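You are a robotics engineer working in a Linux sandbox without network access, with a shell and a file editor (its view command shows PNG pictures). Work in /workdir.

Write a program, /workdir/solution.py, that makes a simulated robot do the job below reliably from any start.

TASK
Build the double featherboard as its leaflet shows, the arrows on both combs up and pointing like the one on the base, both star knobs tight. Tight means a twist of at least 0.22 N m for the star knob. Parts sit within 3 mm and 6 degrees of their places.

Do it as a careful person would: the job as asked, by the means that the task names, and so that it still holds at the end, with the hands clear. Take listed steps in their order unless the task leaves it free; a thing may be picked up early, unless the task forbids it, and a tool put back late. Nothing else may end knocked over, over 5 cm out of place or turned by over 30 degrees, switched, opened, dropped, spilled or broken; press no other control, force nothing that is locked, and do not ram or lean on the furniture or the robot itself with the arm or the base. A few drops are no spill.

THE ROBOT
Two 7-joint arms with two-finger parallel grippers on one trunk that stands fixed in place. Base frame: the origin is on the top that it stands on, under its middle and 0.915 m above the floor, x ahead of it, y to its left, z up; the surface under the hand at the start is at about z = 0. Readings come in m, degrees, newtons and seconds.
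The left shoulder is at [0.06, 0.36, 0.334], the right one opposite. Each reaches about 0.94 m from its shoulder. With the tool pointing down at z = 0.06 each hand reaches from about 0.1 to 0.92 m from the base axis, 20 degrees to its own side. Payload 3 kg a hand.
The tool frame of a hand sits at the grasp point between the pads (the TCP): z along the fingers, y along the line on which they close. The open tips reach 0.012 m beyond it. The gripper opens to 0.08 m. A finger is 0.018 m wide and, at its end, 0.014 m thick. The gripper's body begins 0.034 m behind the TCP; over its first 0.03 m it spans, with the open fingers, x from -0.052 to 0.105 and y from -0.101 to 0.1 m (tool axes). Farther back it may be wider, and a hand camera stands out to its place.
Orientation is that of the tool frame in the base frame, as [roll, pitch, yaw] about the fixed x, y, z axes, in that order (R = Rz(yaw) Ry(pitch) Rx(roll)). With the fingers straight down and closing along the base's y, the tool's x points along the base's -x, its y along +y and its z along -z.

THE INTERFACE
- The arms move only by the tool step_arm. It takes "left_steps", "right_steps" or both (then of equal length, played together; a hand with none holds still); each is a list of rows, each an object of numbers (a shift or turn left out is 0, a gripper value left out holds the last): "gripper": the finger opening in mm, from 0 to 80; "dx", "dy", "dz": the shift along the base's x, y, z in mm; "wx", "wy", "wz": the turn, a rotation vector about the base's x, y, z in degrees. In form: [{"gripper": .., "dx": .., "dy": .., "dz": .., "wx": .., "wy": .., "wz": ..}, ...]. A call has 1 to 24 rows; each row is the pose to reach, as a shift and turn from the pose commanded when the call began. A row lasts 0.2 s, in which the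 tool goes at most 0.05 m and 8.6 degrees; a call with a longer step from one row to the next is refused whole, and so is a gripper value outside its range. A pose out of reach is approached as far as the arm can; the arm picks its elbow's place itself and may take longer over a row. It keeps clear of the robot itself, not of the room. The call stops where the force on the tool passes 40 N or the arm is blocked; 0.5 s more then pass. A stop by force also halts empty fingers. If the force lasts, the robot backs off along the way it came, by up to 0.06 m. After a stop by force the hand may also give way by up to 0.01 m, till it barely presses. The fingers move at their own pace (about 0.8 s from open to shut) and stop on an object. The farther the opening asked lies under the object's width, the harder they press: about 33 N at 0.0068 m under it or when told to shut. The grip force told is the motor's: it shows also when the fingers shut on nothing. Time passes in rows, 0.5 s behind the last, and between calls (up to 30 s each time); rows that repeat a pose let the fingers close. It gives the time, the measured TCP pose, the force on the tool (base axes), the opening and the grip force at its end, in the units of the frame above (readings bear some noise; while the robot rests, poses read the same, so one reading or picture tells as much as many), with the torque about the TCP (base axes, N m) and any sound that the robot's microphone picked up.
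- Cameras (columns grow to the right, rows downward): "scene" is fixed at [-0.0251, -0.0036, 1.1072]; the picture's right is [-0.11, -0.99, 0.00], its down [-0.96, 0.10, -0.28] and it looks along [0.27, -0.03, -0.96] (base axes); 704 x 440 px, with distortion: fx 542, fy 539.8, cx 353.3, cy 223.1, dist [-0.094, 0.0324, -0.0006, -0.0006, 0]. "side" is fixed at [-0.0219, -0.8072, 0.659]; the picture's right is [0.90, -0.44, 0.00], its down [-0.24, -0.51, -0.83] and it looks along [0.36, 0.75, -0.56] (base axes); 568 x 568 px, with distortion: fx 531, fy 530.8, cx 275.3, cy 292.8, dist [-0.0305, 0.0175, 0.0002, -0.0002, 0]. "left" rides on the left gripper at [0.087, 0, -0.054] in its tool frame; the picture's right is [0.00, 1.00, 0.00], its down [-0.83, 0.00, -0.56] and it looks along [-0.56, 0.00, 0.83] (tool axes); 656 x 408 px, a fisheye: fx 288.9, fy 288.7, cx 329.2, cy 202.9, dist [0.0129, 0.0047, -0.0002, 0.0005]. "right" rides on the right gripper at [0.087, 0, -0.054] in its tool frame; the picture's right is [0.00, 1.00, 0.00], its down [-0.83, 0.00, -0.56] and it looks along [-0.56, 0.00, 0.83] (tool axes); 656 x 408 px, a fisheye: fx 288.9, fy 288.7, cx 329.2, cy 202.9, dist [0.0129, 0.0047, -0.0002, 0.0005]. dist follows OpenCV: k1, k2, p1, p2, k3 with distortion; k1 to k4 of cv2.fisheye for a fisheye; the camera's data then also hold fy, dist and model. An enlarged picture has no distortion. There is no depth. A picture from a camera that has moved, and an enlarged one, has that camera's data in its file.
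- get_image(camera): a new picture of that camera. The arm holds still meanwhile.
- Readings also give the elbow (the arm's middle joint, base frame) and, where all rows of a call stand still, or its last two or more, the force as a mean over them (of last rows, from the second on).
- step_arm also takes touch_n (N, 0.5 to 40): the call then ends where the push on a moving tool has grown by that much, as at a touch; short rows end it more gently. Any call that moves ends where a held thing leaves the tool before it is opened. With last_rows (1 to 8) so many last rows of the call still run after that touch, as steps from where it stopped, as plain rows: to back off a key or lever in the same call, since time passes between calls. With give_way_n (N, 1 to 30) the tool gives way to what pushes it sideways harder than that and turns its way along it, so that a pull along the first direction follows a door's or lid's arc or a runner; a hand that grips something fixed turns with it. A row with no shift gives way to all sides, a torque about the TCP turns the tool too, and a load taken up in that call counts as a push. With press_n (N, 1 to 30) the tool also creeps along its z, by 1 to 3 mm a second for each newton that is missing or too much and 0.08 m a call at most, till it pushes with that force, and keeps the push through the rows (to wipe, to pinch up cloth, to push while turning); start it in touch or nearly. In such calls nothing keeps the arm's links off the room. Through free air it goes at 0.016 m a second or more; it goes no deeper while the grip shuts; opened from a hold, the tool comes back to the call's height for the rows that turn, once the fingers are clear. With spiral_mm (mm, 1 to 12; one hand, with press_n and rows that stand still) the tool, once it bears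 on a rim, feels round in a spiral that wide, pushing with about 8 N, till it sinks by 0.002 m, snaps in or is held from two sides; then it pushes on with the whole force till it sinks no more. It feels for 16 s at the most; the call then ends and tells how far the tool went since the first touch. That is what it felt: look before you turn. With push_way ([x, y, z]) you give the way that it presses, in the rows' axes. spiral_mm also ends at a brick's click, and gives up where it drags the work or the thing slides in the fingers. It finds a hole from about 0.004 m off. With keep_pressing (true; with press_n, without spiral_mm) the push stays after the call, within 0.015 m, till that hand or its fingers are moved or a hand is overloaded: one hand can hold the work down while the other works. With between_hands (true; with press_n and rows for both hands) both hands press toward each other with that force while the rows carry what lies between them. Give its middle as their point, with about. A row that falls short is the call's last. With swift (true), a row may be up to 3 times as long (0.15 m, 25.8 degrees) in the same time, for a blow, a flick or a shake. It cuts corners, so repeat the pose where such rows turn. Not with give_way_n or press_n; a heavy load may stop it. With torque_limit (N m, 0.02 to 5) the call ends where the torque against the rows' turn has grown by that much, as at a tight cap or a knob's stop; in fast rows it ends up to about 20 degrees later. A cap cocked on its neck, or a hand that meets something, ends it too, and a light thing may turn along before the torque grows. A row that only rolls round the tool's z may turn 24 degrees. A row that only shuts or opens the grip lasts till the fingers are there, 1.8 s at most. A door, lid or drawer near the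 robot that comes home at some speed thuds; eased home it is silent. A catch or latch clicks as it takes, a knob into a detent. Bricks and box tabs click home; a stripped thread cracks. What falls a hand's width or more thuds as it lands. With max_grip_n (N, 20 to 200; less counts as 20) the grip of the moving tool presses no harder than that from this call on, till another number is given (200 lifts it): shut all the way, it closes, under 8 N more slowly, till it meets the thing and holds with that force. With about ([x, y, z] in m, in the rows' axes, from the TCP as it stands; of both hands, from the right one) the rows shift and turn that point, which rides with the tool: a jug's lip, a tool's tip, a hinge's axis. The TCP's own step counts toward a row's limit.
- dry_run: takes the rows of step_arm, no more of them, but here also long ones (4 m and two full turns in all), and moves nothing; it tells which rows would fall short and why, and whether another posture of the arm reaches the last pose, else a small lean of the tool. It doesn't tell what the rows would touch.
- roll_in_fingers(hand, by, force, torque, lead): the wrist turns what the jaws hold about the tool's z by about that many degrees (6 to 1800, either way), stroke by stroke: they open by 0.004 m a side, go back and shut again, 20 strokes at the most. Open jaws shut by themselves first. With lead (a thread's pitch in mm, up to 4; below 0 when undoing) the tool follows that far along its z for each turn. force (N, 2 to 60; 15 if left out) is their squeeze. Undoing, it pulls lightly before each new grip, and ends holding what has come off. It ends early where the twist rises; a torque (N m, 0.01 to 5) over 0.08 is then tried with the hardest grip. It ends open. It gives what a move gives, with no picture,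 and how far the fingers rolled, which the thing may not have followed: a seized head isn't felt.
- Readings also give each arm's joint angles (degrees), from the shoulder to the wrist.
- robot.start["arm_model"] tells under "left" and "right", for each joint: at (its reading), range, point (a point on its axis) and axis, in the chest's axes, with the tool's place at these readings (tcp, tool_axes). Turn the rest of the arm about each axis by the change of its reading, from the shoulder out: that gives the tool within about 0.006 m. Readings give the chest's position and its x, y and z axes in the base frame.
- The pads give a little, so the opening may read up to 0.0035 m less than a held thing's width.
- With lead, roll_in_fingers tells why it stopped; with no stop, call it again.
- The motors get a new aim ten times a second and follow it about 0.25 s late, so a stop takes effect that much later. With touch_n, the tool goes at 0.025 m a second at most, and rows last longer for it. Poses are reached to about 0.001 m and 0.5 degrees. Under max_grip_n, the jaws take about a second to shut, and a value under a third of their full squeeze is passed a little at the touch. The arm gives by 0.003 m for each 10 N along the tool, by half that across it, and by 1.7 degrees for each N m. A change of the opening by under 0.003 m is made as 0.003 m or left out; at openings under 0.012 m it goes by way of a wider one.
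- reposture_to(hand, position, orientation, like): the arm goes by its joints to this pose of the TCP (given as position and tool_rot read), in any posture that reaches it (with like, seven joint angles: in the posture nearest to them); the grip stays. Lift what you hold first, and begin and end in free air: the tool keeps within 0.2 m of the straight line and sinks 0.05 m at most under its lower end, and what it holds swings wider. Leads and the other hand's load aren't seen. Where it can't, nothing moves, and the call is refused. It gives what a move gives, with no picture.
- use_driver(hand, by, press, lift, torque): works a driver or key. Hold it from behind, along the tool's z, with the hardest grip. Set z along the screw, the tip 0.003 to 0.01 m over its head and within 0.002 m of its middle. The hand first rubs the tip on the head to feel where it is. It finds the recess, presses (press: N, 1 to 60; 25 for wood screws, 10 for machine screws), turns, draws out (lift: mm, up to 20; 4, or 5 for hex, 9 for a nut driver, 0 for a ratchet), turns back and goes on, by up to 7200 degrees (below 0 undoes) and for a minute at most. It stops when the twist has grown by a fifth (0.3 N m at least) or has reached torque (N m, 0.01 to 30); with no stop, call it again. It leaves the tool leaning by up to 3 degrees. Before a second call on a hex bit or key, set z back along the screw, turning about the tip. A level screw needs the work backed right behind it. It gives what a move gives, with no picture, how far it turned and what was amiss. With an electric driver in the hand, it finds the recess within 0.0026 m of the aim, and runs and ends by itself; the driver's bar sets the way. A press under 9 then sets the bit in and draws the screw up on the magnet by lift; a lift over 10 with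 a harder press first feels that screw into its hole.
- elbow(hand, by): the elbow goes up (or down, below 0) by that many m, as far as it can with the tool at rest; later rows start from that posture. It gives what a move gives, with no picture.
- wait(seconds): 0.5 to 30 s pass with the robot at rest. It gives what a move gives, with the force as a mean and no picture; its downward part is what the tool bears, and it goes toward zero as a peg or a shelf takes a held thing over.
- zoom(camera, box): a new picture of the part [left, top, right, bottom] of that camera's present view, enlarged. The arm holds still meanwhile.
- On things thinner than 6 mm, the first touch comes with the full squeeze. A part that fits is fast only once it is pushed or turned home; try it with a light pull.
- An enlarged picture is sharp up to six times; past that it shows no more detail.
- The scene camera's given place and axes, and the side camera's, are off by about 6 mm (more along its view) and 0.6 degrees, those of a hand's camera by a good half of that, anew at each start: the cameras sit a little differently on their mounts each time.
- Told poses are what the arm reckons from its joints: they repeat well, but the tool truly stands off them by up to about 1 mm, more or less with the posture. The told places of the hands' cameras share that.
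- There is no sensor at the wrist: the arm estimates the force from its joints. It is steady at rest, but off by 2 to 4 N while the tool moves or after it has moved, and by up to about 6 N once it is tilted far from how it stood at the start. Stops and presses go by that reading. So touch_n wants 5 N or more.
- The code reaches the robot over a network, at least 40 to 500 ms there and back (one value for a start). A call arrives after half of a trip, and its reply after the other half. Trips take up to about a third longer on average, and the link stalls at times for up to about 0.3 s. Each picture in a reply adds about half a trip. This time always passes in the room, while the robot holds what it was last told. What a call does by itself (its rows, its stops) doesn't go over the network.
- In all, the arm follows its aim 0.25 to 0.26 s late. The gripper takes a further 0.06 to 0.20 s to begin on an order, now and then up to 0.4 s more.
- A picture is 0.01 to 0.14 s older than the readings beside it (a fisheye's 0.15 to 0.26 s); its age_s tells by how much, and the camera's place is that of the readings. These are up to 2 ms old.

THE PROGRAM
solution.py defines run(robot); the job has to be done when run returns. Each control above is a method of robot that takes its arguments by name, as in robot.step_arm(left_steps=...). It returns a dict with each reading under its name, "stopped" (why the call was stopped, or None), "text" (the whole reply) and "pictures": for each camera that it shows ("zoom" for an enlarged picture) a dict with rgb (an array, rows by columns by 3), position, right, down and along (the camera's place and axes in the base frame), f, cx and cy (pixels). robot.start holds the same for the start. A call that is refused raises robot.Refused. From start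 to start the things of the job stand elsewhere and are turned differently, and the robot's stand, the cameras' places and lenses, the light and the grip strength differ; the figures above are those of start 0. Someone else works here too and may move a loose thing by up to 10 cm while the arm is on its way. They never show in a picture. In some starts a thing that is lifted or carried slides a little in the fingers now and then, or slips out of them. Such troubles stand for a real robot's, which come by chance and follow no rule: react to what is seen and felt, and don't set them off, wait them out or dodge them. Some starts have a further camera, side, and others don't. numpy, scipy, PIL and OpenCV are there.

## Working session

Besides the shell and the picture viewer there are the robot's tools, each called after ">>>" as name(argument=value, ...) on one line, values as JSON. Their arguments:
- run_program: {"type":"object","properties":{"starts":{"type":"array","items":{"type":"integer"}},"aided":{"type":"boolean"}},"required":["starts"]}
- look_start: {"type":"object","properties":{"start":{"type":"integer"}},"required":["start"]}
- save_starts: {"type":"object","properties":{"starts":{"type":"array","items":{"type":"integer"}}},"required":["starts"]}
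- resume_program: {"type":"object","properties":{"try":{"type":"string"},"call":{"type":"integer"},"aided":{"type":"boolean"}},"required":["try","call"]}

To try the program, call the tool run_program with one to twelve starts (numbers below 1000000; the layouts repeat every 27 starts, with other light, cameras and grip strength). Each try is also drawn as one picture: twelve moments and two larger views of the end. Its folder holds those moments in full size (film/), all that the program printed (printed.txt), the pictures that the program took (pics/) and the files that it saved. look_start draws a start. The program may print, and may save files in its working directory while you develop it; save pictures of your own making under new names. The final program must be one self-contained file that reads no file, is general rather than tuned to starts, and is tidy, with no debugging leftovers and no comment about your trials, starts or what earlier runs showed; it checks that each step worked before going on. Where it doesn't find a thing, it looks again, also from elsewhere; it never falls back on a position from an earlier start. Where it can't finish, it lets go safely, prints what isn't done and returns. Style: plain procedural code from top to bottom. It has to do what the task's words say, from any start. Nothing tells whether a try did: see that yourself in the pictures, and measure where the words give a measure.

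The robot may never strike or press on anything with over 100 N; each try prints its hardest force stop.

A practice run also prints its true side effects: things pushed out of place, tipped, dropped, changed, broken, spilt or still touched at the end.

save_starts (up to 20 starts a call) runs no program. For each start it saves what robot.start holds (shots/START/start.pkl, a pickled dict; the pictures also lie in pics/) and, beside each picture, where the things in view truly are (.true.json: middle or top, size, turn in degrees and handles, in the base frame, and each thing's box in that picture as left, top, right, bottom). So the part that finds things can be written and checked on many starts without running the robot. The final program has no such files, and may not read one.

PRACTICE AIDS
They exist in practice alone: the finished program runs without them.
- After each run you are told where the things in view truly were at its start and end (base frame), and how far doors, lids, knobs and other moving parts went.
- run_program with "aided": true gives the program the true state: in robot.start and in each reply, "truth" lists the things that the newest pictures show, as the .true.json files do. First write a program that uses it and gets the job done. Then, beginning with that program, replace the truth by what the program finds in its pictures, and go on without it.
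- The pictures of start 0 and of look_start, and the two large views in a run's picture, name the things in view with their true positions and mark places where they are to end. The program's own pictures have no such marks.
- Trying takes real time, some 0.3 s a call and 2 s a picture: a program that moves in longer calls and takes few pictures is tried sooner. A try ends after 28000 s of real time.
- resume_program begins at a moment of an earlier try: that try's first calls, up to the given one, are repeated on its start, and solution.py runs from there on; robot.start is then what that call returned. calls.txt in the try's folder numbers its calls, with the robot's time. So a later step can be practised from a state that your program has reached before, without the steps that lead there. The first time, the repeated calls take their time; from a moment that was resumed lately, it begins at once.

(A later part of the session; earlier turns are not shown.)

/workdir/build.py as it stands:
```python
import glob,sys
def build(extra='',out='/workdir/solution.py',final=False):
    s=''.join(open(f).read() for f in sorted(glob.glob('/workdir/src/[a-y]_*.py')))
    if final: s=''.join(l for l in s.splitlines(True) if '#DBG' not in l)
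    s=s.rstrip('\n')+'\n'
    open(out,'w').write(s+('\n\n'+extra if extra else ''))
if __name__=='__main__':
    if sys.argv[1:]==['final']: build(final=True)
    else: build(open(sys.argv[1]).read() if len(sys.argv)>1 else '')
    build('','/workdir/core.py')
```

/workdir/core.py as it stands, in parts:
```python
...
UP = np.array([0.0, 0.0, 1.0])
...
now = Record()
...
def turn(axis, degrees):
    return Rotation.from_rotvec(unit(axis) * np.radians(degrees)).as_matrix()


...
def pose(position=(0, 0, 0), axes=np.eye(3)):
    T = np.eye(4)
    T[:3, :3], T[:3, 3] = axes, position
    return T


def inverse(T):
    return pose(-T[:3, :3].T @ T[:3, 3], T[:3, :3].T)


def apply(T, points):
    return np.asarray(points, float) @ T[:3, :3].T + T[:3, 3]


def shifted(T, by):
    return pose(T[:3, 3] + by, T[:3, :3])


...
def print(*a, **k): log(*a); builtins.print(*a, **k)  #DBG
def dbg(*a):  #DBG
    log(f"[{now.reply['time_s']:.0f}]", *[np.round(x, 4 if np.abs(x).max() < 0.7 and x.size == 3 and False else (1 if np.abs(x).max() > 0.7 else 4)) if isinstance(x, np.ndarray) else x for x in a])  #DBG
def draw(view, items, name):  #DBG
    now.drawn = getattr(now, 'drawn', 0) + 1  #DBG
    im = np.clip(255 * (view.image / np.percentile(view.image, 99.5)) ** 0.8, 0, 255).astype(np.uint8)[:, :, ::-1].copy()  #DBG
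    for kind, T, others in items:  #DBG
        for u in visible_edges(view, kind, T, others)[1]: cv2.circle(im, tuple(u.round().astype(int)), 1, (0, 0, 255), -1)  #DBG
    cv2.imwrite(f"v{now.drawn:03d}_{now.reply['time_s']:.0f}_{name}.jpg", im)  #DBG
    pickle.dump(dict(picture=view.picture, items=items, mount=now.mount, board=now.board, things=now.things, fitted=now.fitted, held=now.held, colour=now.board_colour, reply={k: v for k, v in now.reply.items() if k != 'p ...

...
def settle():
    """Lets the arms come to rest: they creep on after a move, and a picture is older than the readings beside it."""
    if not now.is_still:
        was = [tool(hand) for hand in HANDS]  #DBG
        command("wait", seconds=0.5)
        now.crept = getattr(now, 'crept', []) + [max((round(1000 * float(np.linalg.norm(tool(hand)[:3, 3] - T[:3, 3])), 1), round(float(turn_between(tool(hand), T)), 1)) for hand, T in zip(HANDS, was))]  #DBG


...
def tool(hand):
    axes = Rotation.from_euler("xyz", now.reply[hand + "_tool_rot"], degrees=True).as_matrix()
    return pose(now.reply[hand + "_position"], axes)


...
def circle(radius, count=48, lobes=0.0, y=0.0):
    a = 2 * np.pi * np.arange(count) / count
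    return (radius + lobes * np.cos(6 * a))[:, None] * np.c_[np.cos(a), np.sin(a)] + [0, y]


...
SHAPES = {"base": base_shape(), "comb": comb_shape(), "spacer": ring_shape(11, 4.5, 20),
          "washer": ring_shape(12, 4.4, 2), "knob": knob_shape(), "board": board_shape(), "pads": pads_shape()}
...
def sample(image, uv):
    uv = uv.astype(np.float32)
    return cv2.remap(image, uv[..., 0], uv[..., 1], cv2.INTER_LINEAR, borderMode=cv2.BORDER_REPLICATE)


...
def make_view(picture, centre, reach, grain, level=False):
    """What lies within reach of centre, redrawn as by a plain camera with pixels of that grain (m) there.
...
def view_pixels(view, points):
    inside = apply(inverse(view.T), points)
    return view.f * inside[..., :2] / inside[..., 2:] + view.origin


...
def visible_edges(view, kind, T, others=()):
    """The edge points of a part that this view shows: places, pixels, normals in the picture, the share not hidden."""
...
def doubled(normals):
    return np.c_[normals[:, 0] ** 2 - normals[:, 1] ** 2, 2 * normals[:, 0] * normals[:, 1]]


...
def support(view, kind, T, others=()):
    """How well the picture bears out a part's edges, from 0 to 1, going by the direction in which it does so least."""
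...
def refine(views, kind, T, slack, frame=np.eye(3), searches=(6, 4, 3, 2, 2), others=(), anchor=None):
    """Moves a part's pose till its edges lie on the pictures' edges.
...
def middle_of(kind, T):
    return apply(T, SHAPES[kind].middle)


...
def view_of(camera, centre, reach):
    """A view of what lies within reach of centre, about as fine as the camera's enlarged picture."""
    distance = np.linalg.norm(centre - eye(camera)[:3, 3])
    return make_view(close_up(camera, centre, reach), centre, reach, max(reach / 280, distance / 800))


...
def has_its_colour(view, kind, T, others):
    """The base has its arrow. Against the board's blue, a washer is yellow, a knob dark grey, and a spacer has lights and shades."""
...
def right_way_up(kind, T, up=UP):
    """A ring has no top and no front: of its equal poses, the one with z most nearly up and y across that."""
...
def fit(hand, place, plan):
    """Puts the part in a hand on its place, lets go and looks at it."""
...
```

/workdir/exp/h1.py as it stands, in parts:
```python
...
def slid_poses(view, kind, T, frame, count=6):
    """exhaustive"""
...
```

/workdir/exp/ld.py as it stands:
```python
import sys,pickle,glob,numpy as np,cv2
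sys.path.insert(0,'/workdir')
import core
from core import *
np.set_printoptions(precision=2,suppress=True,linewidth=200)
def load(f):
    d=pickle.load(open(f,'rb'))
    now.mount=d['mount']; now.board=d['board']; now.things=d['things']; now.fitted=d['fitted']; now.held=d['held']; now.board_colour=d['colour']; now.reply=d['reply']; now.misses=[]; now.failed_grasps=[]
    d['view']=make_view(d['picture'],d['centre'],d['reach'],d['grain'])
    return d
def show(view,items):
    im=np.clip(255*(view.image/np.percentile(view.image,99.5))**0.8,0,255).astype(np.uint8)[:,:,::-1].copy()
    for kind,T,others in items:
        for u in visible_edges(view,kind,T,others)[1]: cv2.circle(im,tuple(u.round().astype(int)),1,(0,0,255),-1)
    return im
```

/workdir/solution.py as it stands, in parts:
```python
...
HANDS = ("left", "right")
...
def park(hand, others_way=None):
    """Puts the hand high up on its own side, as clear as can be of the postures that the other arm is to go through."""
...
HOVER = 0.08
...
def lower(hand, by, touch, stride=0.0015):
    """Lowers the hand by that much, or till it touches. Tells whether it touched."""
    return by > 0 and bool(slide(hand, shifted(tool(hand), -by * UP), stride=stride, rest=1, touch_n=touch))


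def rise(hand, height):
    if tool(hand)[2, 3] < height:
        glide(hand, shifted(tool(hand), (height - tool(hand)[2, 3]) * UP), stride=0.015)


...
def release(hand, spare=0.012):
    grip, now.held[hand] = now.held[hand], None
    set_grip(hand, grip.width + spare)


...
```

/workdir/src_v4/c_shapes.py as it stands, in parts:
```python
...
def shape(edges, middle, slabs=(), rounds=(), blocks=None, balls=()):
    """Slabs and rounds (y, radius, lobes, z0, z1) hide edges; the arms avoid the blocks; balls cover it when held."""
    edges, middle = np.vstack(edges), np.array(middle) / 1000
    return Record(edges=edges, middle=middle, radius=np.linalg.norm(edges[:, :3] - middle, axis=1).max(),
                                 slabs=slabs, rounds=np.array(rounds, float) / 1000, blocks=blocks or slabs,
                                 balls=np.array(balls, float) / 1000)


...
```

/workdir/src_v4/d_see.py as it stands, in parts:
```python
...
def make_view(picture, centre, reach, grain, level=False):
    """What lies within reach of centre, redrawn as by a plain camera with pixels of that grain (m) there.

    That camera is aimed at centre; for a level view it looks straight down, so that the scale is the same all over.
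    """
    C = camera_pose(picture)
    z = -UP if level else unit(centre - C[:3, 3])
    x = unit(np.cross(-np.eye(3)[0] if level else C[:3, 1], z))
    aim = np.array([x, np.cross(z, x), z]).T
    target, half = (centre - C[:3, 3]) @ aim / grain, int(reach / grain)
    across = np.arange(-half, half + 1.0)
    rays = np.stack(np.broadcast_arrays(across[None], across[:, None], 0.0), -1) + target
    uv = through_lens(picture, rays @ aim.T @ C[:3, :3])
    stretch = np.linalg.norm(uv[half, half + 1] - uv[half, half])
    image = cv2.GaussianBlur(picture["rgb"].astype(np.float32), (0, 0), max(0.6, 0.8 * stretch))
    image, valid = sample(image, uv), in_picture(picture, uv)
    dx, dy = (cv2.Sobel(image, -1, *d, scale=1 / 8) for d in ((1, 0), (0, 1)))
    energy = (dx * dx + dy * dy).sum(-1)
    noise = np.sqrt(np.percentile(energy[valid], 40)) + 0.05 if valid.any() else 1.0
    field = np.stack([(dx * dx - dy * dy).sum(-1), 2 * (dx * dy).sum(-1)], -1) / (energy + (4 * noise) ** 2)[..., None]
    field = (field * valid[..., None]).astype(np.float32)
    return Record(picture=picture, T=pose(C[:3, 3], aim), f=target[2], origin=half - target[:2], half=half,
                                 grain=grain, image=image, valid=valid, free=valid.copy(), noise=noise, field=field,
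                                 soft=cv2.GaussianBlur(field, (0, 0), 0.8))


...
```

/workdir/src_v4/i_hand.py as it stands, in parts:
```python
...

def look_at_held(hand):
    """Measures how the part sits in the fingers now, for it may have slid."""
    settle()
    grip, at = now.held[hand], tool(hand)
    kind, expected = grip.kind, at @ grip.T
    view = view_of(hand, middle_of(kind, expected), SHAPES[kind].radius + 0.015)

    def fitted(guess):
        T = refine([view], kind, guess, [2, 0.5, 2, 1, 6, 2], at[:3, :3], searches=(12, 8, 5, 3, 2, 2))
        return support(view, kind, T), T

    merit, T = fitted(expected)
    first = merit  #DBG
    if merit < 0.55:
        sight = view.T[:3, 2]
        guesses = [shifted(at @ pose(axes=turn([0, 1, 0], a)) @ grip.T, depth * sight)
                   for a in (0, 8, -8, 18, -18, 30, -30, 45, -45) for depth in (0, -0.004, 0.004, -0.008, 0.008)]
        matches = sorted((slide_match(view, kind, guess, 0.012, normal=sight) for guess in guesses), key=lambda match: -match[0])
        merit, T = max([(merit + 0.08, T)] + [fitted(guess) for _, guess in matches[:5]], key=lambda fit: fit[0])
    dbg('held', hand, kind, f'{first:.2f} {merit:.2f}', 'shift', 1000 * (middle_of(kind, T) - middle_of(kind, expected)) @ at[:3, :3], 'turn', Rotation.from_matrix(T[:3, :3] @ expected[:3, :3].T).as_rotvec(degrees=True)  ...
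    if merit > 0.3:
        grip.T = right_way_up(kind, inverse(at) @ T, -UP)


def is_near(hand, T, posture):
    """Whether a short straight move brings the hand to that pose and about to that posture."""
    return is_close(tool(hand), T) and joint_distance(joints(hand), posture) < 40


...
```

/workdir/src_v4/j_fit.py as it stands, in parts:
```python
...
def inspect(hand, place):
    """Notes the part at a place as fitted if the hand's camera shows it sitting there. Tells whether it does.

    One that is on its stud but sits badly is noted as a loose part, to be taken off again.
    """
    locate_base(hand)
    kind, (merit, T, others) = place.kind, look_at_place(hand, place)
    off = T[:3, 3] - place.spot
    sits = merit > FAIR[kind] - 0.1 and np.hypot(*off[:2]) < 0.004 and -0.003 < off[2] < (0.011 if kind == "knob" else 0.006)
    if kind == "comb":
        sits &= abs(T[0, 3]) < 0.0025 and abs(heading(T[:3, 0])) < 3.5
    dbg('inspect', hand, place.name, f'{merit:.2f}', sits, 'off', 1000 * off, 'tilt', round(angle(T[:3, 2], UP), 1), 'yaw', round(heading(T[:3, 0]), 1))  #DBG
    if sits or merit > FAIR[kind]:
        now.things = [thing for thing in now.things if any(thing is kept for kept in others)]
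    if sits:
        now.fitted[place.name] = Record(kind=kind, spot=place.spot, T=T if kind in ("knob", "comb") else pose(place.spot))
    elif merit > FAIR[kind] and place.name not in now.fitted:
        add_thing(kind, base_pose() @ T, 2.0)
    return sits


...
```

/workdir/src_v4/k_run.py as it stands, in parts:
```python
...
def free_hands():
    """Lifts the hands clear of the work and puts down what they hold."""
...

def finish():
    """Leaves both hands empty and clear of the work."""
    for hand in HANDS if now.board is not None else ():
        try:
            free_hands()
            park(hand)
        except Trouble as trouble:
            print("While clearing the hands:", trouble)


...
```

View /workdir/viz/a.png

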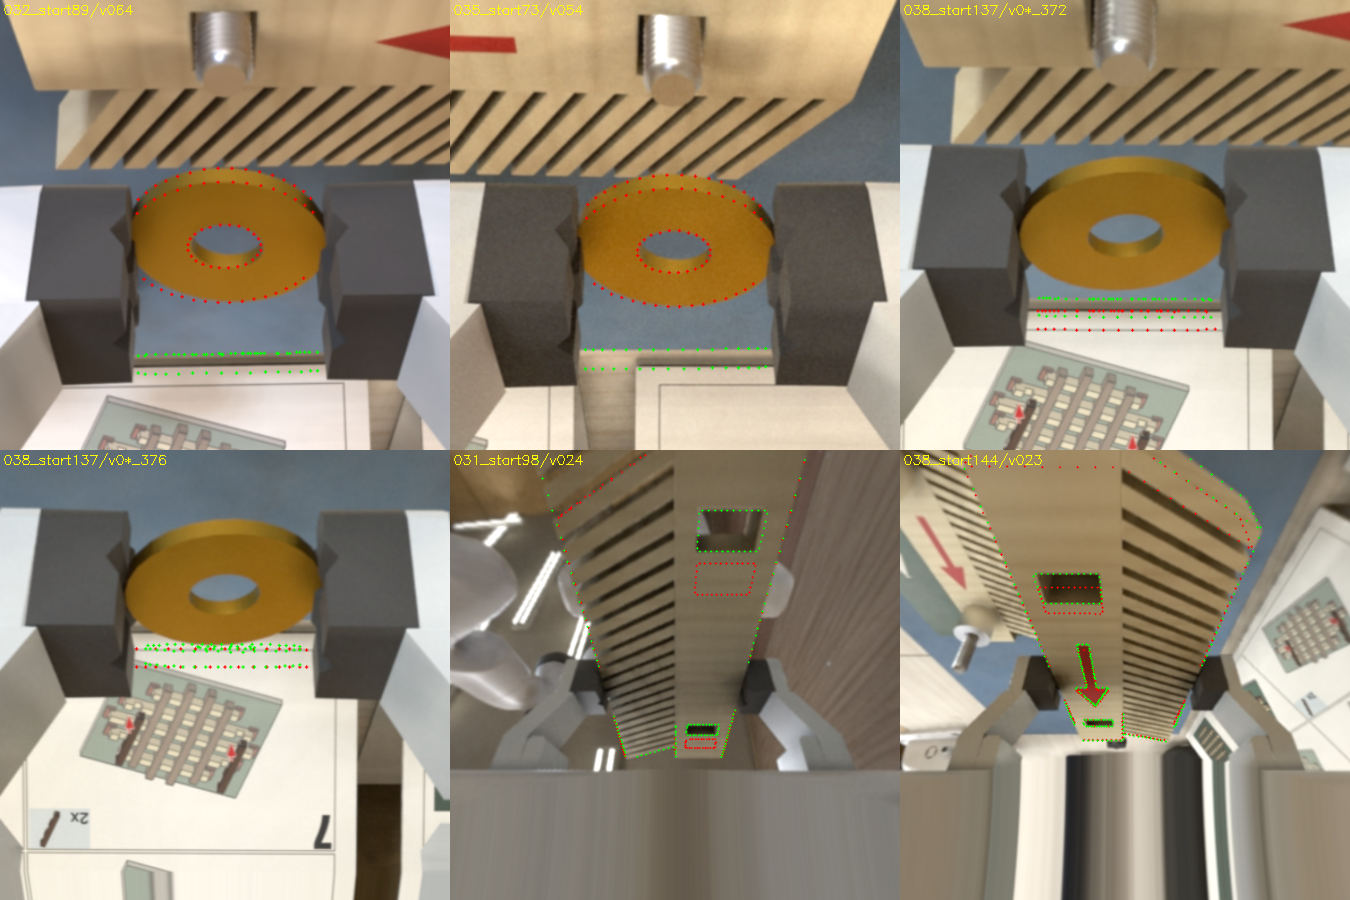

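```bash
cd /workdir; python3 - <<'E'
p='src/i_hand.py'; s=open(p).read()
a=s.index('def look_at_held(hand):'); b=s.index('def is_near(')
new='''def slid_poses(picture, grip, at):
    """The poses that match a picture best, of all into which a part can have slid or turned between the fingers."""
    kind, matches = grip.kind, []
    grain, step = (0.0007, 1.5) if kind == "comb" else (0.0004, 5)
    view = make_view(picture, middle_of(kind, at @ grip.T), SHAPES[kind].radius + 0.025, grain)
    slips = np.array(list(itertools.product(range(-16, 17), [0], range(-12, 13)))) @ at[:3, :3].T / 1000
    for degrees in np.arange(-45, 46, step):
        T = at @ pose(axes=turn([0, 1, 0], degrees)) @ grip.T
        points, _, normals, share = visible_edges(view, kind, T)
        if len(points) > 15:
            match = (sample(view.soft, view_pixels(view, points + slips[:, None])) * doubled(normals)).sum(-1).mean(1)
            matches.append((match.max() * min(1.0, share / 0.5), shifted(T, slips[match.argmax()])))
    return [T for _, T in sorted(matches, key=lambda match: -match[0])]


def look_at_held(hand):
    """Measures how the part sits in the fingers now, for it may have slid."""
    settle()
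    grip, at = now.held[hand], tool(hand)
    kind, expected = grip.kind, at @ grip.T
    view = view_of(hand, middle_of(kind, expected), SHAPES[kind].radius + 0.015)

    def fitted(guess):
        T = refine([view], kind, guess, [2, 0.5, 2, 4 if kind == "washer" else 1, 6, 2], at[:3, :3], searches=(12, 8, 5, 3, 2, 2))
        return support(view, kind, T), T

    merit, T = fitted(expected)
    first = merit  #DBG
    if merit < 0.55:
        guesses = (guess for guess in slid_poses(view.picture, grip, at) if kind != "washer" or has_its_colour(view, kind, guess, ()))
        merit, T = max([(merit + 0.08, T), *map(fitted, itertools.islice(guesses, 6))], key=lambda fit: fit[0])
    dbg('held', hand, kind, f'{first:.2f} {merit:.2f}', 'shift', 1000 * (middle_of(kind, T) - middle_of(kind, expected)) @ at[:3, :3], 'turn', Rotation.from_matrix(T[:3, :3] @ expected[:3, :3].T).as_rotvec(degrees=True) @ at[:3, :3]); draw(view, [(kind, T, ())], 'held')  #DBG
    if merit > 0.3:
        grip.T = right_way_up(kind, inverse(at) @ T, -UP)


'''
open(p,'w').write(s[:a]+new+s[b:])
E
python3 build.py; cd exp; cat > h3.py <<'E'
from ld import *
import time,os
core.settle=lambda:None; core.dbg=lambda *a:None
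files=sorted(glob.glob('/workdir/runs/03[0-8]*/*_held.pkl'))
for f in files[int(sys.argv[1])::2]:
    d=load(f); kind,T,_=d['items'][0]; hand=d['picture']['camera']; at=tool(hand); E=at@now.held[hand].T
    if len(sys.argv)>2 and kind not in sys.argv[2:]: continue
    c=middle_of(kind,E); view=make_view(d['picture'],c,d['reach'],d['grain'])
    core.view_of=lambda *a:view; got=[]; core.draw=lambda v,items,n:got.append(items[0][1])
    t=time.time(); look_at_held(hand); G=got[0]; m0,m1=support(view,kind,T),support(view,kind,G)
    dd=1000*(middle_of(kind,G)-middle_of(kind,T))@at[:3,:3]; r=Rotation.from_matrix(G[:3,:3]@T[:3,:3].T).as_rotvec(degrees=True)@at[:3,:3]
    if abs(m1-m0)>0.07 or np.abs(dd).max()>0.7 or m1<0.3: print(f[14:-9],hand[0],kind,f'{m0:.2f} -> {m1:.2f}','d',dd.round(1),'rot',r.round(1),f'{time.time()-t:.1f}s',flush=True)
E
export OMP_NUM_THREADS=1 OPENBLAS_NUM_THREADS=1; python3 h3.py 0 > h1a.txt & python3 h3.py 1 > h1b.txt; wait; cat h1a.txt h1b.txt | sort -k3,3 -k1,1 | cut -c1-130
```

```text
030_start83/v020_270 l comb 0.59 -> 0.33 d [-8.4 -0.8  4.3] rot [-0.5  1.   0.9] 1.1s
031_start82/v019_191 l comb 0.50 -> 0.41 d [-0.1 -0.3  0. ] rot [-0.1 -0.1  0.1] 1.0s
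031_start82/v021_210 r comb 0.46 -> 0.66 d [1.8 0.  0.2] rot [-0.1  2.2 -0.1] 1.2s
031_start98/v024_247 l comb 0.19 -> 0.44 d [12.3 -0.1  1.7] rot [-0.1  0.5 -0.2] 0.9s
031_start98/v026_265 r comb 0.27 -> 0.70 d [-10.9  -0.1   0.2] rot [-0.   0.9 -0.2] 1.2s
032_start81/v009_141 r comb 0.58 -> 0.49 d [-0.1 -0.4  0.1] rot [ 0.1 -0.   0.3] 0.7s
032_start83/v009_177 l comb 0.67 -> 0.60 d [-1.1 -1.6  0.8] rot [ 0.7 -0.1  0.8] 0.9s
034_start63/v019_221 l comb 0.27 -> 0.51 d [ 9.9 -0.1 -0.1] rot [-0.1 -0.5 -0.1] 1.1s
034_start63/v057_635 r comb 0.27 -> 0.27 d [ 0.  0. -0.] rot [ 0.  0. -0.] 1.4s
034_start66/v056_632 l comb 0.29 -> 0.29 d [0. 0. 0.] rot [0. 0. 0.] 0.9s
034_start66/v058_636 l comb 0.26 -> 0.26 d [0. 0. 0.] rot [0. 0. 0.] 1.3s
035_start68/v046_615 r comb 0.44 -> 0.67 d [ 1.8 -0.   0.5] rot [-0.   1.8 -0. ] 1.0s
035_start69/v031_343 l comb 0.48 -> 0.36 d [ 0.1 -0.3  0.1] rot [-0.4  0.   0.3] 1.0s
035_start69/v045_554 l comb 0.27 -> 0.29 d [-16.3  -2.7 -10.6] rot [ 0.4 31.1  0.8] 1.0s
035_start69/v046_571 l comb 0.25 -> 0.33 d [-10.3   0.5   5.8] rot [-0.6  3.3 -0.1] 0.8s
036_start113/v019_212 l comb 0.52 -> 0.42 d [-0.  -0.4  0.1] rot [-0.3 -0.1  0.3] 0.7s
038_start140/v022_280 r comb 0.54 -> 0.71 d [0.3 0.3 0.7] rot [-0.5  1.1 -0.2] 1.1s
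038_start141/v022_297 l comb 0.47 -> 0.32 d [-1.1 -0.5  0.4] rot [-0.5  0.4  0.6] 0.9s
038_start144/v023_256 l comb 0.32 -> 0.61 d [ 4.   0.2 -0.9] rot [ 0.1 -0.9 -0.1] 1.1s
038_start144/v027_279 l comb 0.24 -> 0.22 d [ 5.4  0.1 -0.9] rot [0.1 1.  0.7] 1.2s
038_start144/v031_286 l comb 0.30 -> 0.24 d [ 0.7 -0.2  0.7] rot [0.1 1.1 0.5] 1.1s
031_start82/v038_332 r knob 0.22 -> 0.12 d [ 0.2 -0.7 -0.4] rot [ 0.2  7.3 -1.3] 0.4s
031_start91/v047_545 r knob 0.25 -> 0.25 d [0. 0. 0.] rot [0. 0. 0.] 0.6s
033_start103/v053_758 r knob 0.38 -> 0.25 d [-7.  0.  5.] rot [-0.1  0.8 -0.2] 0.5s
033_start103/v057_917 r knob 0.30 -> 0.30 d [0. 0. 0.] rot [0. 0. 0.] 0.5s
033_start92/v039_440 l knob 0.55 -> 0.34 d [ 1.5  0.3 -0.9] rot [-0.4  0.3 -0.4] 0.4s
033_start97/v059_669 r knob 0.36 -> 0.46 d [ 0.1 -0.  -0.3] rot [-0.4  1.3  0.1] 0.3s
034_start61/v046_438 l knob 0.42 -> 0.41 d [-0.9 -0.1  0.5] rot [-0.  -0.4 -0.1] 0.5s
036_start128/v064_841 r knob 0.49 -> 0.39 d [-0.7 -0.1  0.3] rot [ 0.  -0.8 -0.3] 0.4s
036_start132/v054_718 l knob 0.51 -> 0.20 d [ 0.9  0.4 -0.5] rot [0.3 0.  0. ] 0.4s
038_start141/v014_172 r spacer 0.83 -> 0.80 d [-0.2 -0.   1. ] rot [0.  4.1 0. ] 0.3s
031_start98/v037_336 l washer 0.69 -> 0.81 d [-0.1 -0.1  0.1] rot [ 1. -0. -0.] 0.0s
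032_start89/v064_628 l washer 0.32 -> 0.83 d [-1.   0.4  0.8] rot [-3.8 -0.4  0. ] 0.3s
034_start59/v029_394 l washer 0.65 -> 0.78 d [-0.8 -0.1  0.6] rot [ 1.  -0.4  0. ] 0.3s
035_start73/v054_648 r washer 0.38 -> 0.73 d [ 0.7  0.2 -0.5] rot [-2.6  0.3 -0. ] 0.2s
036_start115/v034_319 l washer 0.60 -> 0.81 d [-0.4 -0.   0.3] rot [ 1.1 -0.1  0. ] 0.0s
036_start128/v033_359 l washer 0.32 -> 0.62 d [-0.5  0.1  0.4] rot [-3.8 -0.2 -0. ] 0.0s
036_start132/v035_386 l washer 0.25 -> 0.83 d [10.5 -0.1  6.8] rot [ -5.7 -25.9   1.6] 0.0s
036_start134/v034_292 r washer 0.74 -> 0.83 d [ 0.1 -0.  -0.1] rot [ 1.   0.1 -0.1] 0.0s
038_start137/v037_372 r washer 0.90 -> 0.80 d [10.2 -0.2  6.3] rot [  3.9 -29.1  -0.9] 0.0s
038_start137/v038_376 r washer 0.64 -> 0.82 d [2.5 0.4 8.4] rot [  3.9 -28.9  -0.9] 0.2s
038_start140/v031_392 l washer 0.30 -> 0.68 d [-0.6  0.3  0.5] rot [-3.7  0.1  0. ] 0.1s
038_start144/v037_346 l washer 0.63 -> 0.74 d [-0.4 -0.   0.3] rot [ 0.6 -0.1  0. ] 0.0s
```

```bash
cd /workdir; python3 - <<'E'
p='src/i_hand.py'; s=open(p).read()
s=s.replace('''def slid_poses(picture, grip, at):
    """The poses that match a picture best, of all into which a part can have slid or turned between the fingers."""
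    kind, matches = grip.kind, []
    grain, step = (0.0007, 1.5) if kind == "comb" else (0.0004, 5)
    view = make_view(picture, middle_of(kind, at @ grip.T), SHAPES[kind].radius + 0.025, grain)
''','''def slid_poses(picture, kind, start, at):
    """The poses into which a part can have slid or turned in a hand that is at that pose; the best matches first."""
    grain, step = (0.0007, 1.5) if kind == "comb" else (0.0004, 5)
    view, matches = make_view(picture, middle_of(kind, start), SHAPES[kind].radius + 0.025, grain), []
''')
s=s.replace('''        T = at @ pose(axes=turn([0, 1, 0], degrees)) @ grip.T
''','''        T = at @ pose(axes=turn([0, 1, 0], degrees)) @ inverse(at) @ start
''')
s=s.replace('slid_poses(view.picture, grip, at)','slid_poses(view.picture, kind, T, at)')
open(p,'w').write(s)
E
python3 build.py; cd exp; export OMP_NUM_THREADS=1 OPENBLAS_NUM_THREADS=1; python3 h3.py 0 comb knob spacer > h1a.txt & python3 h3.py 1 comb knob spacer > h1b.txt; wait; cat h1a.txt h1b.txt | sort -k3,3 -k1,1 | cut -c1-130
```

```text
030_start83/v020_270 l comb 0.59 -> 0.34 d [-1.4 -0.7  1.4] rot [ 0.1 -0.4 -0.3] 0.9s
030_start96/v039_604 r comb 0.32 -> 0.41 d [ 3.  -0.4 -2. ] rot [-0.3  1.5 -0.1] 1.3s
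031_start82/v021_210 r comb 0.46 -> 0.66 d [1.7 0.  0.3] rot [-0.1  2.2 -0.1] 1.3s
031_start98/v024_247 l comb 0.19 -> 0.53 d [12.5 -0.2  1.3] rot [-0.1  0.8 -0.3] 0.7s
031_start98/v026_265 r comb 0.27 -> 0.70 d [-10.8  -0.2   0.1] rot [-0.   0.9 -0.1] 0.8s
032_start83/v009_177 l comb 0.67 -> 0.70 d [ 0.2 -1.5 -0.1] rot [0.8 0.1 1.2] 0.9s
034_start63/v019_221 l comb 0.27 -> 0.51 d [10.  -0.1 -0.1] rot [-0.1 -0.4 -0.1] 1.0s
034_start63/v057_635 r comb 0.27 -> 0.27 d [ 0.   0.  -0.1] rot [0. 0. 0.] 1.3s
034_start66/v056_632 l comb 0.29 -> 0.29 d [0. 0. 0.] rot [0. 0. 0.] 1.0s
034_start66/v058_636 l comb 0.26 -> 0.34 d [-0.  0. -0.] rot [0.4 0.5 0.1] 1.2s
035_start68/v046_615 r comb 0.44 -> 0.67 d [ 1.9 -0.   0.5] rot [-0.   1.8 -0. ] 0.9s
035_start69/v045_554 l comb 0.27 -> 0.28 d [-16.6  -2.5 -10.7] rot [ 0.5 31.   0.5] 1.0s
035_start69/v046_571 l comb 0.25 -> 0.31 d [-11.    0.6   6.5] rot [-0.5  3.1 -0.2] 1.1s
038_start140/v022_280 r comb 0.54 -> 0.70 d [0.3 0.3 0.7] rot [-0.4  1.1 -0.2] 1.1s
038_start144/v023_256 l comb 0.32 -> 0.61 d [ 4.   0.2 -1. ] rot [ 0.  -0.9 -0.2] 1.1s
038_start144/v027_279 l comb 0.24 -> 0.11 d [ 0.  -0.4  3.7] rot [-0.8 -8.4  0.9] 0.8s
038_start144/v031_286 l comb 0.30 -> 0.31 d [ 0.7  0.1 -0.5] rot [0.3 0.4 0.6] 1.1s
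031_start82/v038_332 r knob 0.22 -> 0.12 d [ 0.2 -0.7 -0.4] rot [ 0.2  7.3 -1.3] 0.5s
031_start91/v047_545 r knob 0.25 -> 0.25 d [0. 0. 0.] rot [0. 0. 0.] 0.7s
033_start103/v053_758 r knob 0.38 -> 0.25 d [-7.  0.  5.] rot [-0.1  0.8 -0.2] 0.5s
033_start103/v057_917 r knob 0.30 -> 0.38 d [ 0.6  0.1 -0.3] rot [-0.1  1.6 -0.2] 0.5s
033_start97/v043_392 l knob 0.32 -> 0.42 d [ 0.   0.1 -0.1] rot [-0.9  0.4  0.3] 0.5s
033_start97/v059_669 r knob 0.36 -> 0.45 d [ 0.1 -0.  -0.3] rot [-0.4  1.3  0.1] 0.4s
036_start128/v064_841 r knob 0.49 -> 0.40 d [-0.7 -0.2  0.4] rot [ 0.3 -0.7 -0. ] 0.5s
036_start132/v054_718 l knob 0.51 -> 0.35 d [-0.5  0.   0.8] rot [ 0.5 -3.4 -0. ] 0.3s
```

```bash
cd /workdir/exp; export OMP_NUM_THREADS=1 OPENBLAS_NUM_THREADS=1; cat > h2.py <<'E'
from ld import *
core.settle=lambda:None; core.dbg=lambda *a:None
ims=[]
for g in sys.argv[1:]:
    f=glob.glob(f'/workdir/runs/{g}*_held.pkl')[0]
    d=load(f); kind,T,_=d['items'][0]; hand=d['picture']['camera']; at=tool(hand); E=at@now.held[hand].T
    c=middle_of(kind,E); view=make_view(d['picture'],c,d['reach'],d['grain'])
    core.view_of=lambda *a:view; got=[]; core.draw=lambda v,items,n:got.append(items[0][1])
    look_at_held(hand); G=got[0]
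    im=show(view,[(kind,T,())])
    for u in visible_edges(view,kind,G)[1]: cv2.circle(im,tuple(u.round().astype(int)),1,(0,255,0),-1)
    im=cv2.resize(im,(450,450)); cv2.putText(im,g,(3,14),0,0.45,(0,255,255)); ims.append(im)
    print(g,'middle in tool: new',1000*apply(inverse(at),middle_of(kind,G)),'old',1000*apply(inverse(at),middle_of(kind,T)),'was',1000*apply(inverse(at),middle_of(kind,E)), now.held[hand].width)
while len(ims)%3: ims.append(ims[0]*0)
cv2.imwrite('/workdir/viz/a.png',np.vstack([np.hstack(ims[i:i+3]) for i in range(0,len(ims),3)]))
E
python3 h2.py 030_start83/v020 030_start96/v039 034_start63/v057 031_start82/v038 033_start103/v053 036_start132/v054 031_start91/v047 036_start128/v064 035_start69/v045
```

```text
030_start83/v020 middle in tool: new [27.9   0.44  1.08] old [29.26  1.15 -0.28] was [27.54  0.   -1.78] 0.0554
030_start96/v039 middle in tool: new [ 3.88 -0.92  7.15] old [ 0.88 -0.49  9.19] was [0.1  0.   8.96] 0.0556
034_start63/v057 middle in tool: new [ 1.29 -0.12  8.94] old [ 1.25 -0.14  8.99] was [-0.35 -0.    9.14] 0.0553
031_start82/v038 middle in tool: new [-7.09  0.03  8.91] old [-7.29  0.76  9.35] was [-7.2   0.    9.08] 0.0355
033_start103/v053 middle in tool: new [-5.91 -0.1   5.74] old [ 1.11 -0.11  0.77] was [-5.62  0.    5.62] 0.0388
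036_start132/v054 middle in tool: new [ 0.41 -1.27  9.6 ] old [ 0.92 -1.31  8.81] was [1.02 0.   8.85] 0.0351
031_start91/v047 middle in tool: new [ 5.89 -0.06  2.55] old [ 5.89 -0.06  2.55] was [ 6.01 -0.    2.69] 0.0384
036_start128/v064 middle in tool: new [-2.05  0.29 10.15] old [-1.31  0.47  9.75] was [-0.14  0.    9.07] 0.0357
035_start69/v045 middle in tool: new [14.73  0.22 -2.64] old [31.28  2.69  8.08] was [30.09  0.    9.31] 0.0568
```

View /workdir/viz/a.png

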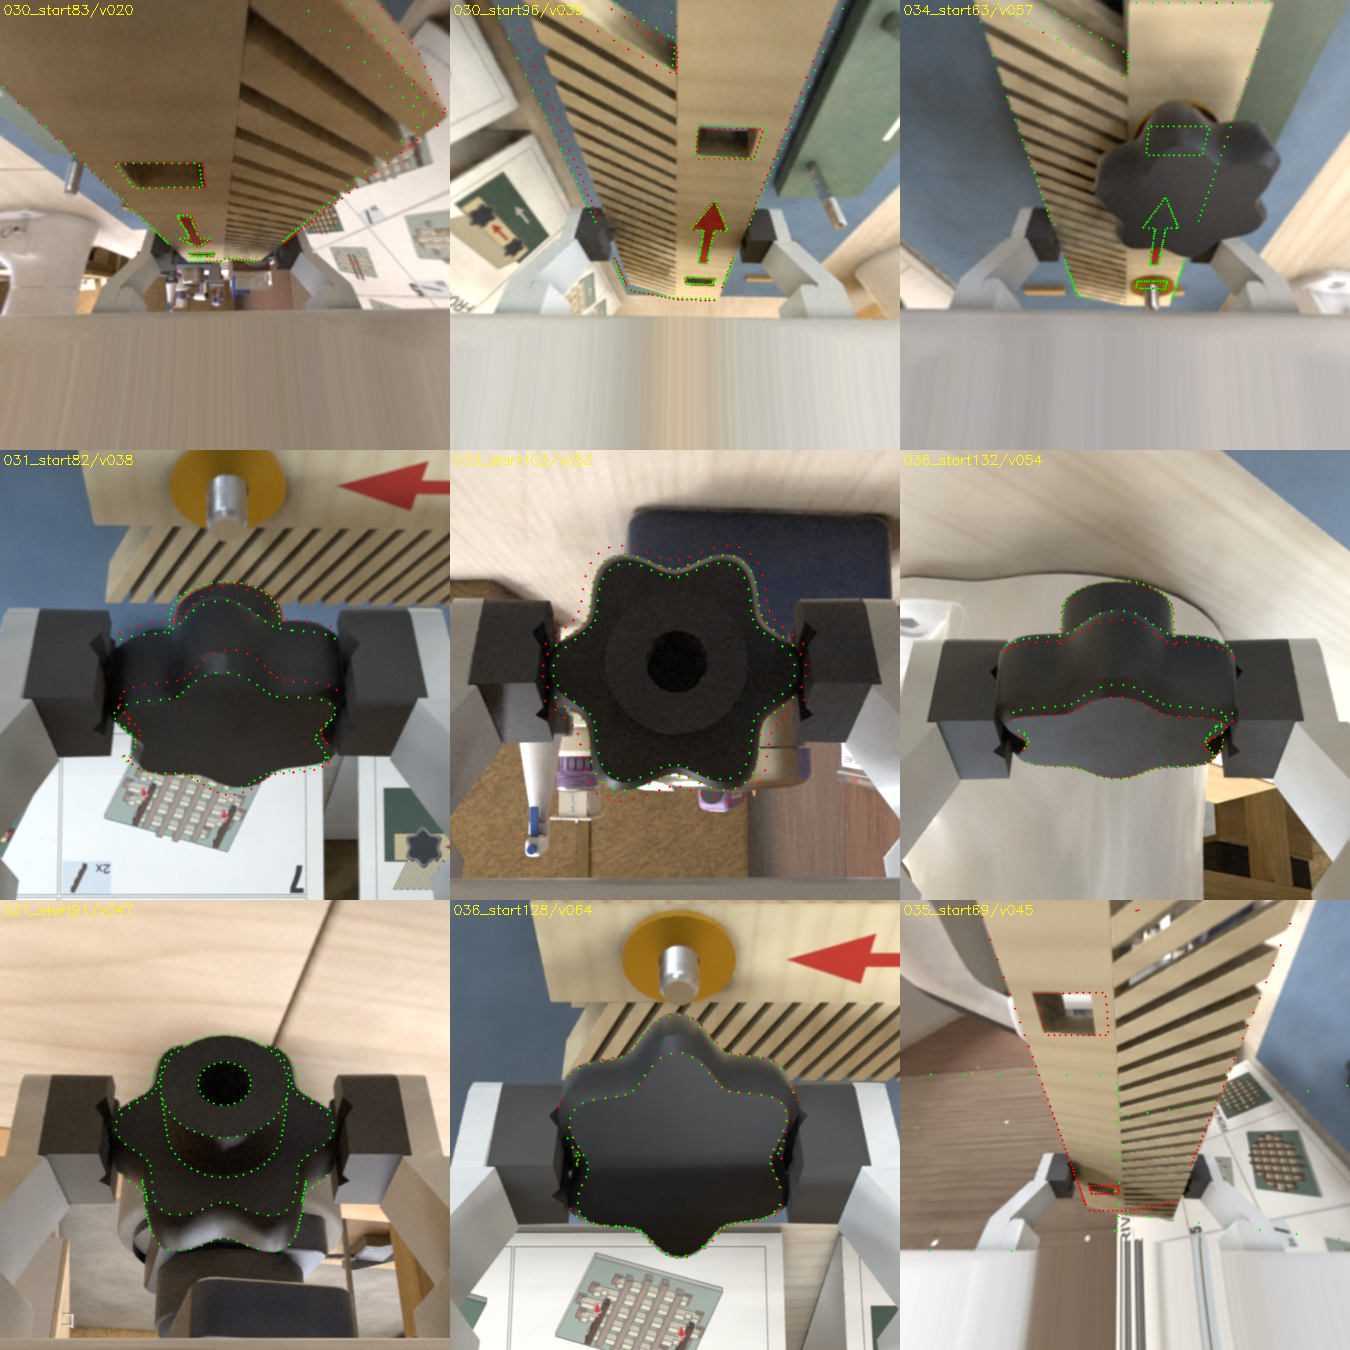

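```bash
cd /workdir; python3 - <<'E'
p='src/i_hand.py'; s=open(p).read()
s=s.replace('''    grain, step = (0.0007, 1.5) if kind == "comb" else (0.0004, 5)
''','''    grain, step, most = (0.0007, 1.5, 21) if kind == "comb" else (0.0004, 5, 45)
''')
s=s.replace("for degrees in np.arange(-45, 46, step):","for degrees in np.arange(-most, most + 1, step):")
s=s.replace("merit, T = max([(merit + 0.08, T), *map(fitted, itertools.islice(guesses, 6))], key=lambda fit: fit[0])",
"merit, T = max([(merit + 0.08, T), *map(fitted, [T, *itertools.islice(guesses, 6)])], key=lambda fit: fit[0])")
open(p,'w').write(s)
E
python3 build.py; cd exp; export OMP_NUM_THREADS=1 OPENBLAS_NUM_THREADS=1; python3 h3.py 0 comb knob > h1a.txt & python3 h3.py 1 comb knob > h1b.txt; wait; cat h1a.txt h1b.txt | sort -k3,3 -k1,1 | cut -c1-130; cd ..; awk -F'[][]' '$2>=319 && $2<=325' runs/038_start140/log.txt | cut -c1-200; grep -n -B1 -A8 "31[89]\.[0-9] s" runs/038_start140/calls.txt | head -14
```

```text
030_start83/v020_270 l comb 0.59 -> 0.34 d [-1.4 -0.7  1.4] rot [ 0.1 -0.4 -0.3] 0.6s
030_start96/v039_604 r comb 0.32 -> 0.41 d [ 3.  -0.4 -2. ] rot [-0.3  1.5 -0.1] 0.6s
031_start82/v021_210 r comb 0.46 -> 0.66 d [1.7 0.  0.3] rot [-0.1  2.2 -0.1] 0.9s
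031_start98/v024_247 l comb 0.19 -> 0.53 d [12.5 -0.2  1.3] rot [-0.1  0.8 -0.3] 0.6s
031_start98/v026_265 r comb 0.27 -> 0.70 d [-10.8  -0.2   0.1] rot [-0.   0.9 -0.1] 0.5s
032_start83/v009_177 l comb 0.67 -> 0.70 d [ 0.2 -1.5 -0.1] rot [0.8 0.1 1.2] 0.3s
034_start63/v019_221 l comb 0.27 -> 0.51 d [10.  -0.1 -0.1] rot [-0.1 -0.4 -0.1] 0.7s
034_start63/v057_635 r comb 0.27 -> 0.27 d [ 0.  0. -0.] rot [ 0.1  0.  -0. ] 0.6s
034_start66/v056_632 l comb 0.29 -> 0.29 d [0. 0. 0.] rot [0. 0. 0.] 0.5s
034_start66/v058_636 l comb 0.26 -> 0.34 d [-0.  0. -0.] rot [0.4 0.5 0.1] 0.8s
035_start68/v046_615 r comb 0.44 -> 0.67 d [ 1.9 -0.   0.5] rot [-0.   1.8 -0. ] 0.6s
035_start69/v045_554 l comb 0.27 -> 0.17 d [-1.3 -2.5  2.3] rot [ 0.4 -2.   0.6] 0.4s
035_start69/v046_571 l comb 0.25 -> 0.17 d [-8.4  0.6  7.3] rot [ -0.4 -15.3  -1.2] 0.7s
038_start140/v022_280 r comb 0.54 -> 0.70 d [0.3 0.3 0.7] rot [-0.4  1.1 -0.2] 0.7s
038_start144/v023_256 l comb 0.32 -> 0.61 d [ 4.   0.2 -1. ] rot [ 0.  -0.9 -0.2] 0.9s
038_start144/v027_279 l comb 0.24 -> 0.26 d [ 5.2  0.1 -1.9] rot [1.  0.  0.7] 0.9s
038_start144/v031_286 l comb 0.30 -> 0.31 d [ 0.7  0.1 -0.5] rot [0.3 0.4 0.6] 0.7s
031_start82/v038_332 r knob 0.22 -> 0.12 d [ 0.2 -0.7 -0.4] rot [ 0.2  7.3 -1.3] 0.5s
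031_start91/v047_545 r knob 0.25 -> 0.25 d [0. 0. 0.] rot [0. 0. 0.] 0.7s
033_start103/v053_758 r knob 0.38 -> 0.25 d [-7.  0.  5.] rot [-0.1  0.8 -0.2] 0.3s
033_start103/v057_917 r knob 0.30 -> 0.38 d [ 0.6  0.1 -0.3] rot [-0.1  1.6 -0.2] 0.4s
033_start97/v043_392 l knob 0.32 -> 0.42 d [ 0.   0.1 -0.1] rot [-0.9  0.4  0.3] 0.3s
033_start97/v059_669 r knob 0.36 -> 0.45 d [ 0.1 -0.  -0.3] rot [-0.4  1.3  0.1] 0.4s
036_start128/v064_841 r knob 0.49 -> 0.40 d [-0.7 -0.2  0.4] rot [ 0.3 -0.7 -0. ] 0.4s
[319] grasp left washer True opening 0.0233 off [0.2 1.  0.1]
[324] held left washer 0.79 0.79 shift [-0.4399  0.1755  0.1199] turn [ 0.2913  0.4474 -0.0088]
[324] put down left washer tilt 1 at [ 0.2838 -0.2678  0.0131] lean 0
194-194 315.3 s wait
195:195 318.0 s step_arm
196:196 319.1 s step_arm
197-197 320.2 s step_arm
198-198 321.1 s step_arm
199-199 322.9 s step_arm
200-200 323.9 s wait
201-201 324.0 s zoom
202-202 325.7 s reposture_to
203-203 327.1 s reposture_to
204-204 328.6 s step_arm
```

```bash
cd /workdir; python3 - <<'E'
def sub(p,a,b):
    s=open(p).read(); assert a in s,(p,a); open(p,'w').write(s.replace(a,b))
sub('src/j_fit.py','abs(T[0, 3]) < 0.0025 and','abs(T[0, 3]) < 0.002 and')
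sub('src/c_shapes.py','''                                 slabs=slabs, rounds=np.array(rounds, float) / 1000, blocks=blocks or slabs,
                                 balls=np.array(balls, float) / 1000)''','''                  slabs=slabs, rounds=np.array(rounds, float) / 1000, blocks=blocks or slabs,
                  balls=np.array(balls, float) / 1000)''')
sub('src/d_see.py','''                                 grain=grain, image=image, valid=valid, free=valid.copy(), noise=noise, field=field,
                                 soft=cv2.GaussianBlur(field, (0, 0), 0.8))''','''                  grain=grain, image=image, valid=valid, free=valid.copy(), noise=noise,
                  soft=cv2.GaussianBlur(field, (0, 0), 0.8))''')
sub('src/k_run.py','''def finish():
    """Leaves both hands empty and clear of the work."""
    for hand in HANDS if now.board is not None else ():
        try:
            free_hands()
            park(hand)
        except Trouble as trouble:
            print("While clearing the hands:", trouble)
''','''def let_go():
    """Sets down what the hands still hold, just where they are."""
    for hand in HANDS:
        if now.held[hand]:
            lower(hand, tool(hand)[2, 3], touch=6, stride=0.004)
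            release(hand)
            rise(hand, tool(hand)[2, 3] + HOVER)


def finish():
    """Leaves both hands empty and clear of the work."""
    for step in (free_hands, let_go, lambda: park("left"), lambda: park("right")):
        try:
            step()
        except Trouble as trouble:
            print("While clearing the hands:", trouble)
''')
sub('src/k_run.py','''    finish()
''','''    if now.board is not None:
        finish()
''')
E
grep -n "\.field" src/*.py; cat build.py; python3 build.py final; awk 'length>125' solution.py | wc -l; awk '{ if (length>m) m=length } END {print m}' solution.py; wc solution.py; python3 - <<'E'
import ast,re
s=open('/workdir/solution.py').read(); t=ast.parse(s)
names=[n.name for n in t.body if isinstance(n,(ast.FunctionDef,ast.ClassDef))]
for n in t.body:
    if isinstance(n,ast.Assign):
        for x in ast.walk(n.targets[0]):
            if isinstance(x,ast.Name): names.append(x.id)
for n in names:
    if len(re.findall(r'\b'+n+r'\b',s))<2: print('unused',n)
for f in t.body:
    if isinstance(f,ast.FunctionDef):
        used={x.id for x in ast.walk(f) if isinstance(x,ast.Name) and isinstance(x.ctx,ast.Load)}
        for a in f.args.args:
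            if a.arg not in used: print('unused arg',f.name,a.arg)
        for x in ast.walk(f):
            if isinstance(x,ast.Name) and isinstance(x.ctx,ast.Store) and x.id not in used and x.id!='_': print('unused var',f.name,x.id)
E
```

```text
import glob,sys
def build(extra='',out='/workdir/solution.py',final=False):
    s=''.join(open(f).read() for f in sorted(glob.glob('/workdir/src/[a-y]_*.py')))
    if final: s=''.join(l for l in s.splitlines(True) if '#DBG' not in l)
    s=s.rstrip('\n')+'\n'
    open(out,'w').write(s+('\n\n'+extra if extra else ''))
if __name__=='__main__':
    if sys.argv[1:]==['final']: build(final=True)
    else: build(open(sys.argv[1]).read() if len(sys.argv)>1 else '')
    build('','/workdir/core.py')
33
142
  2261  14520 109935 solution.py
unused KNOB
unused arg hand_over place
```

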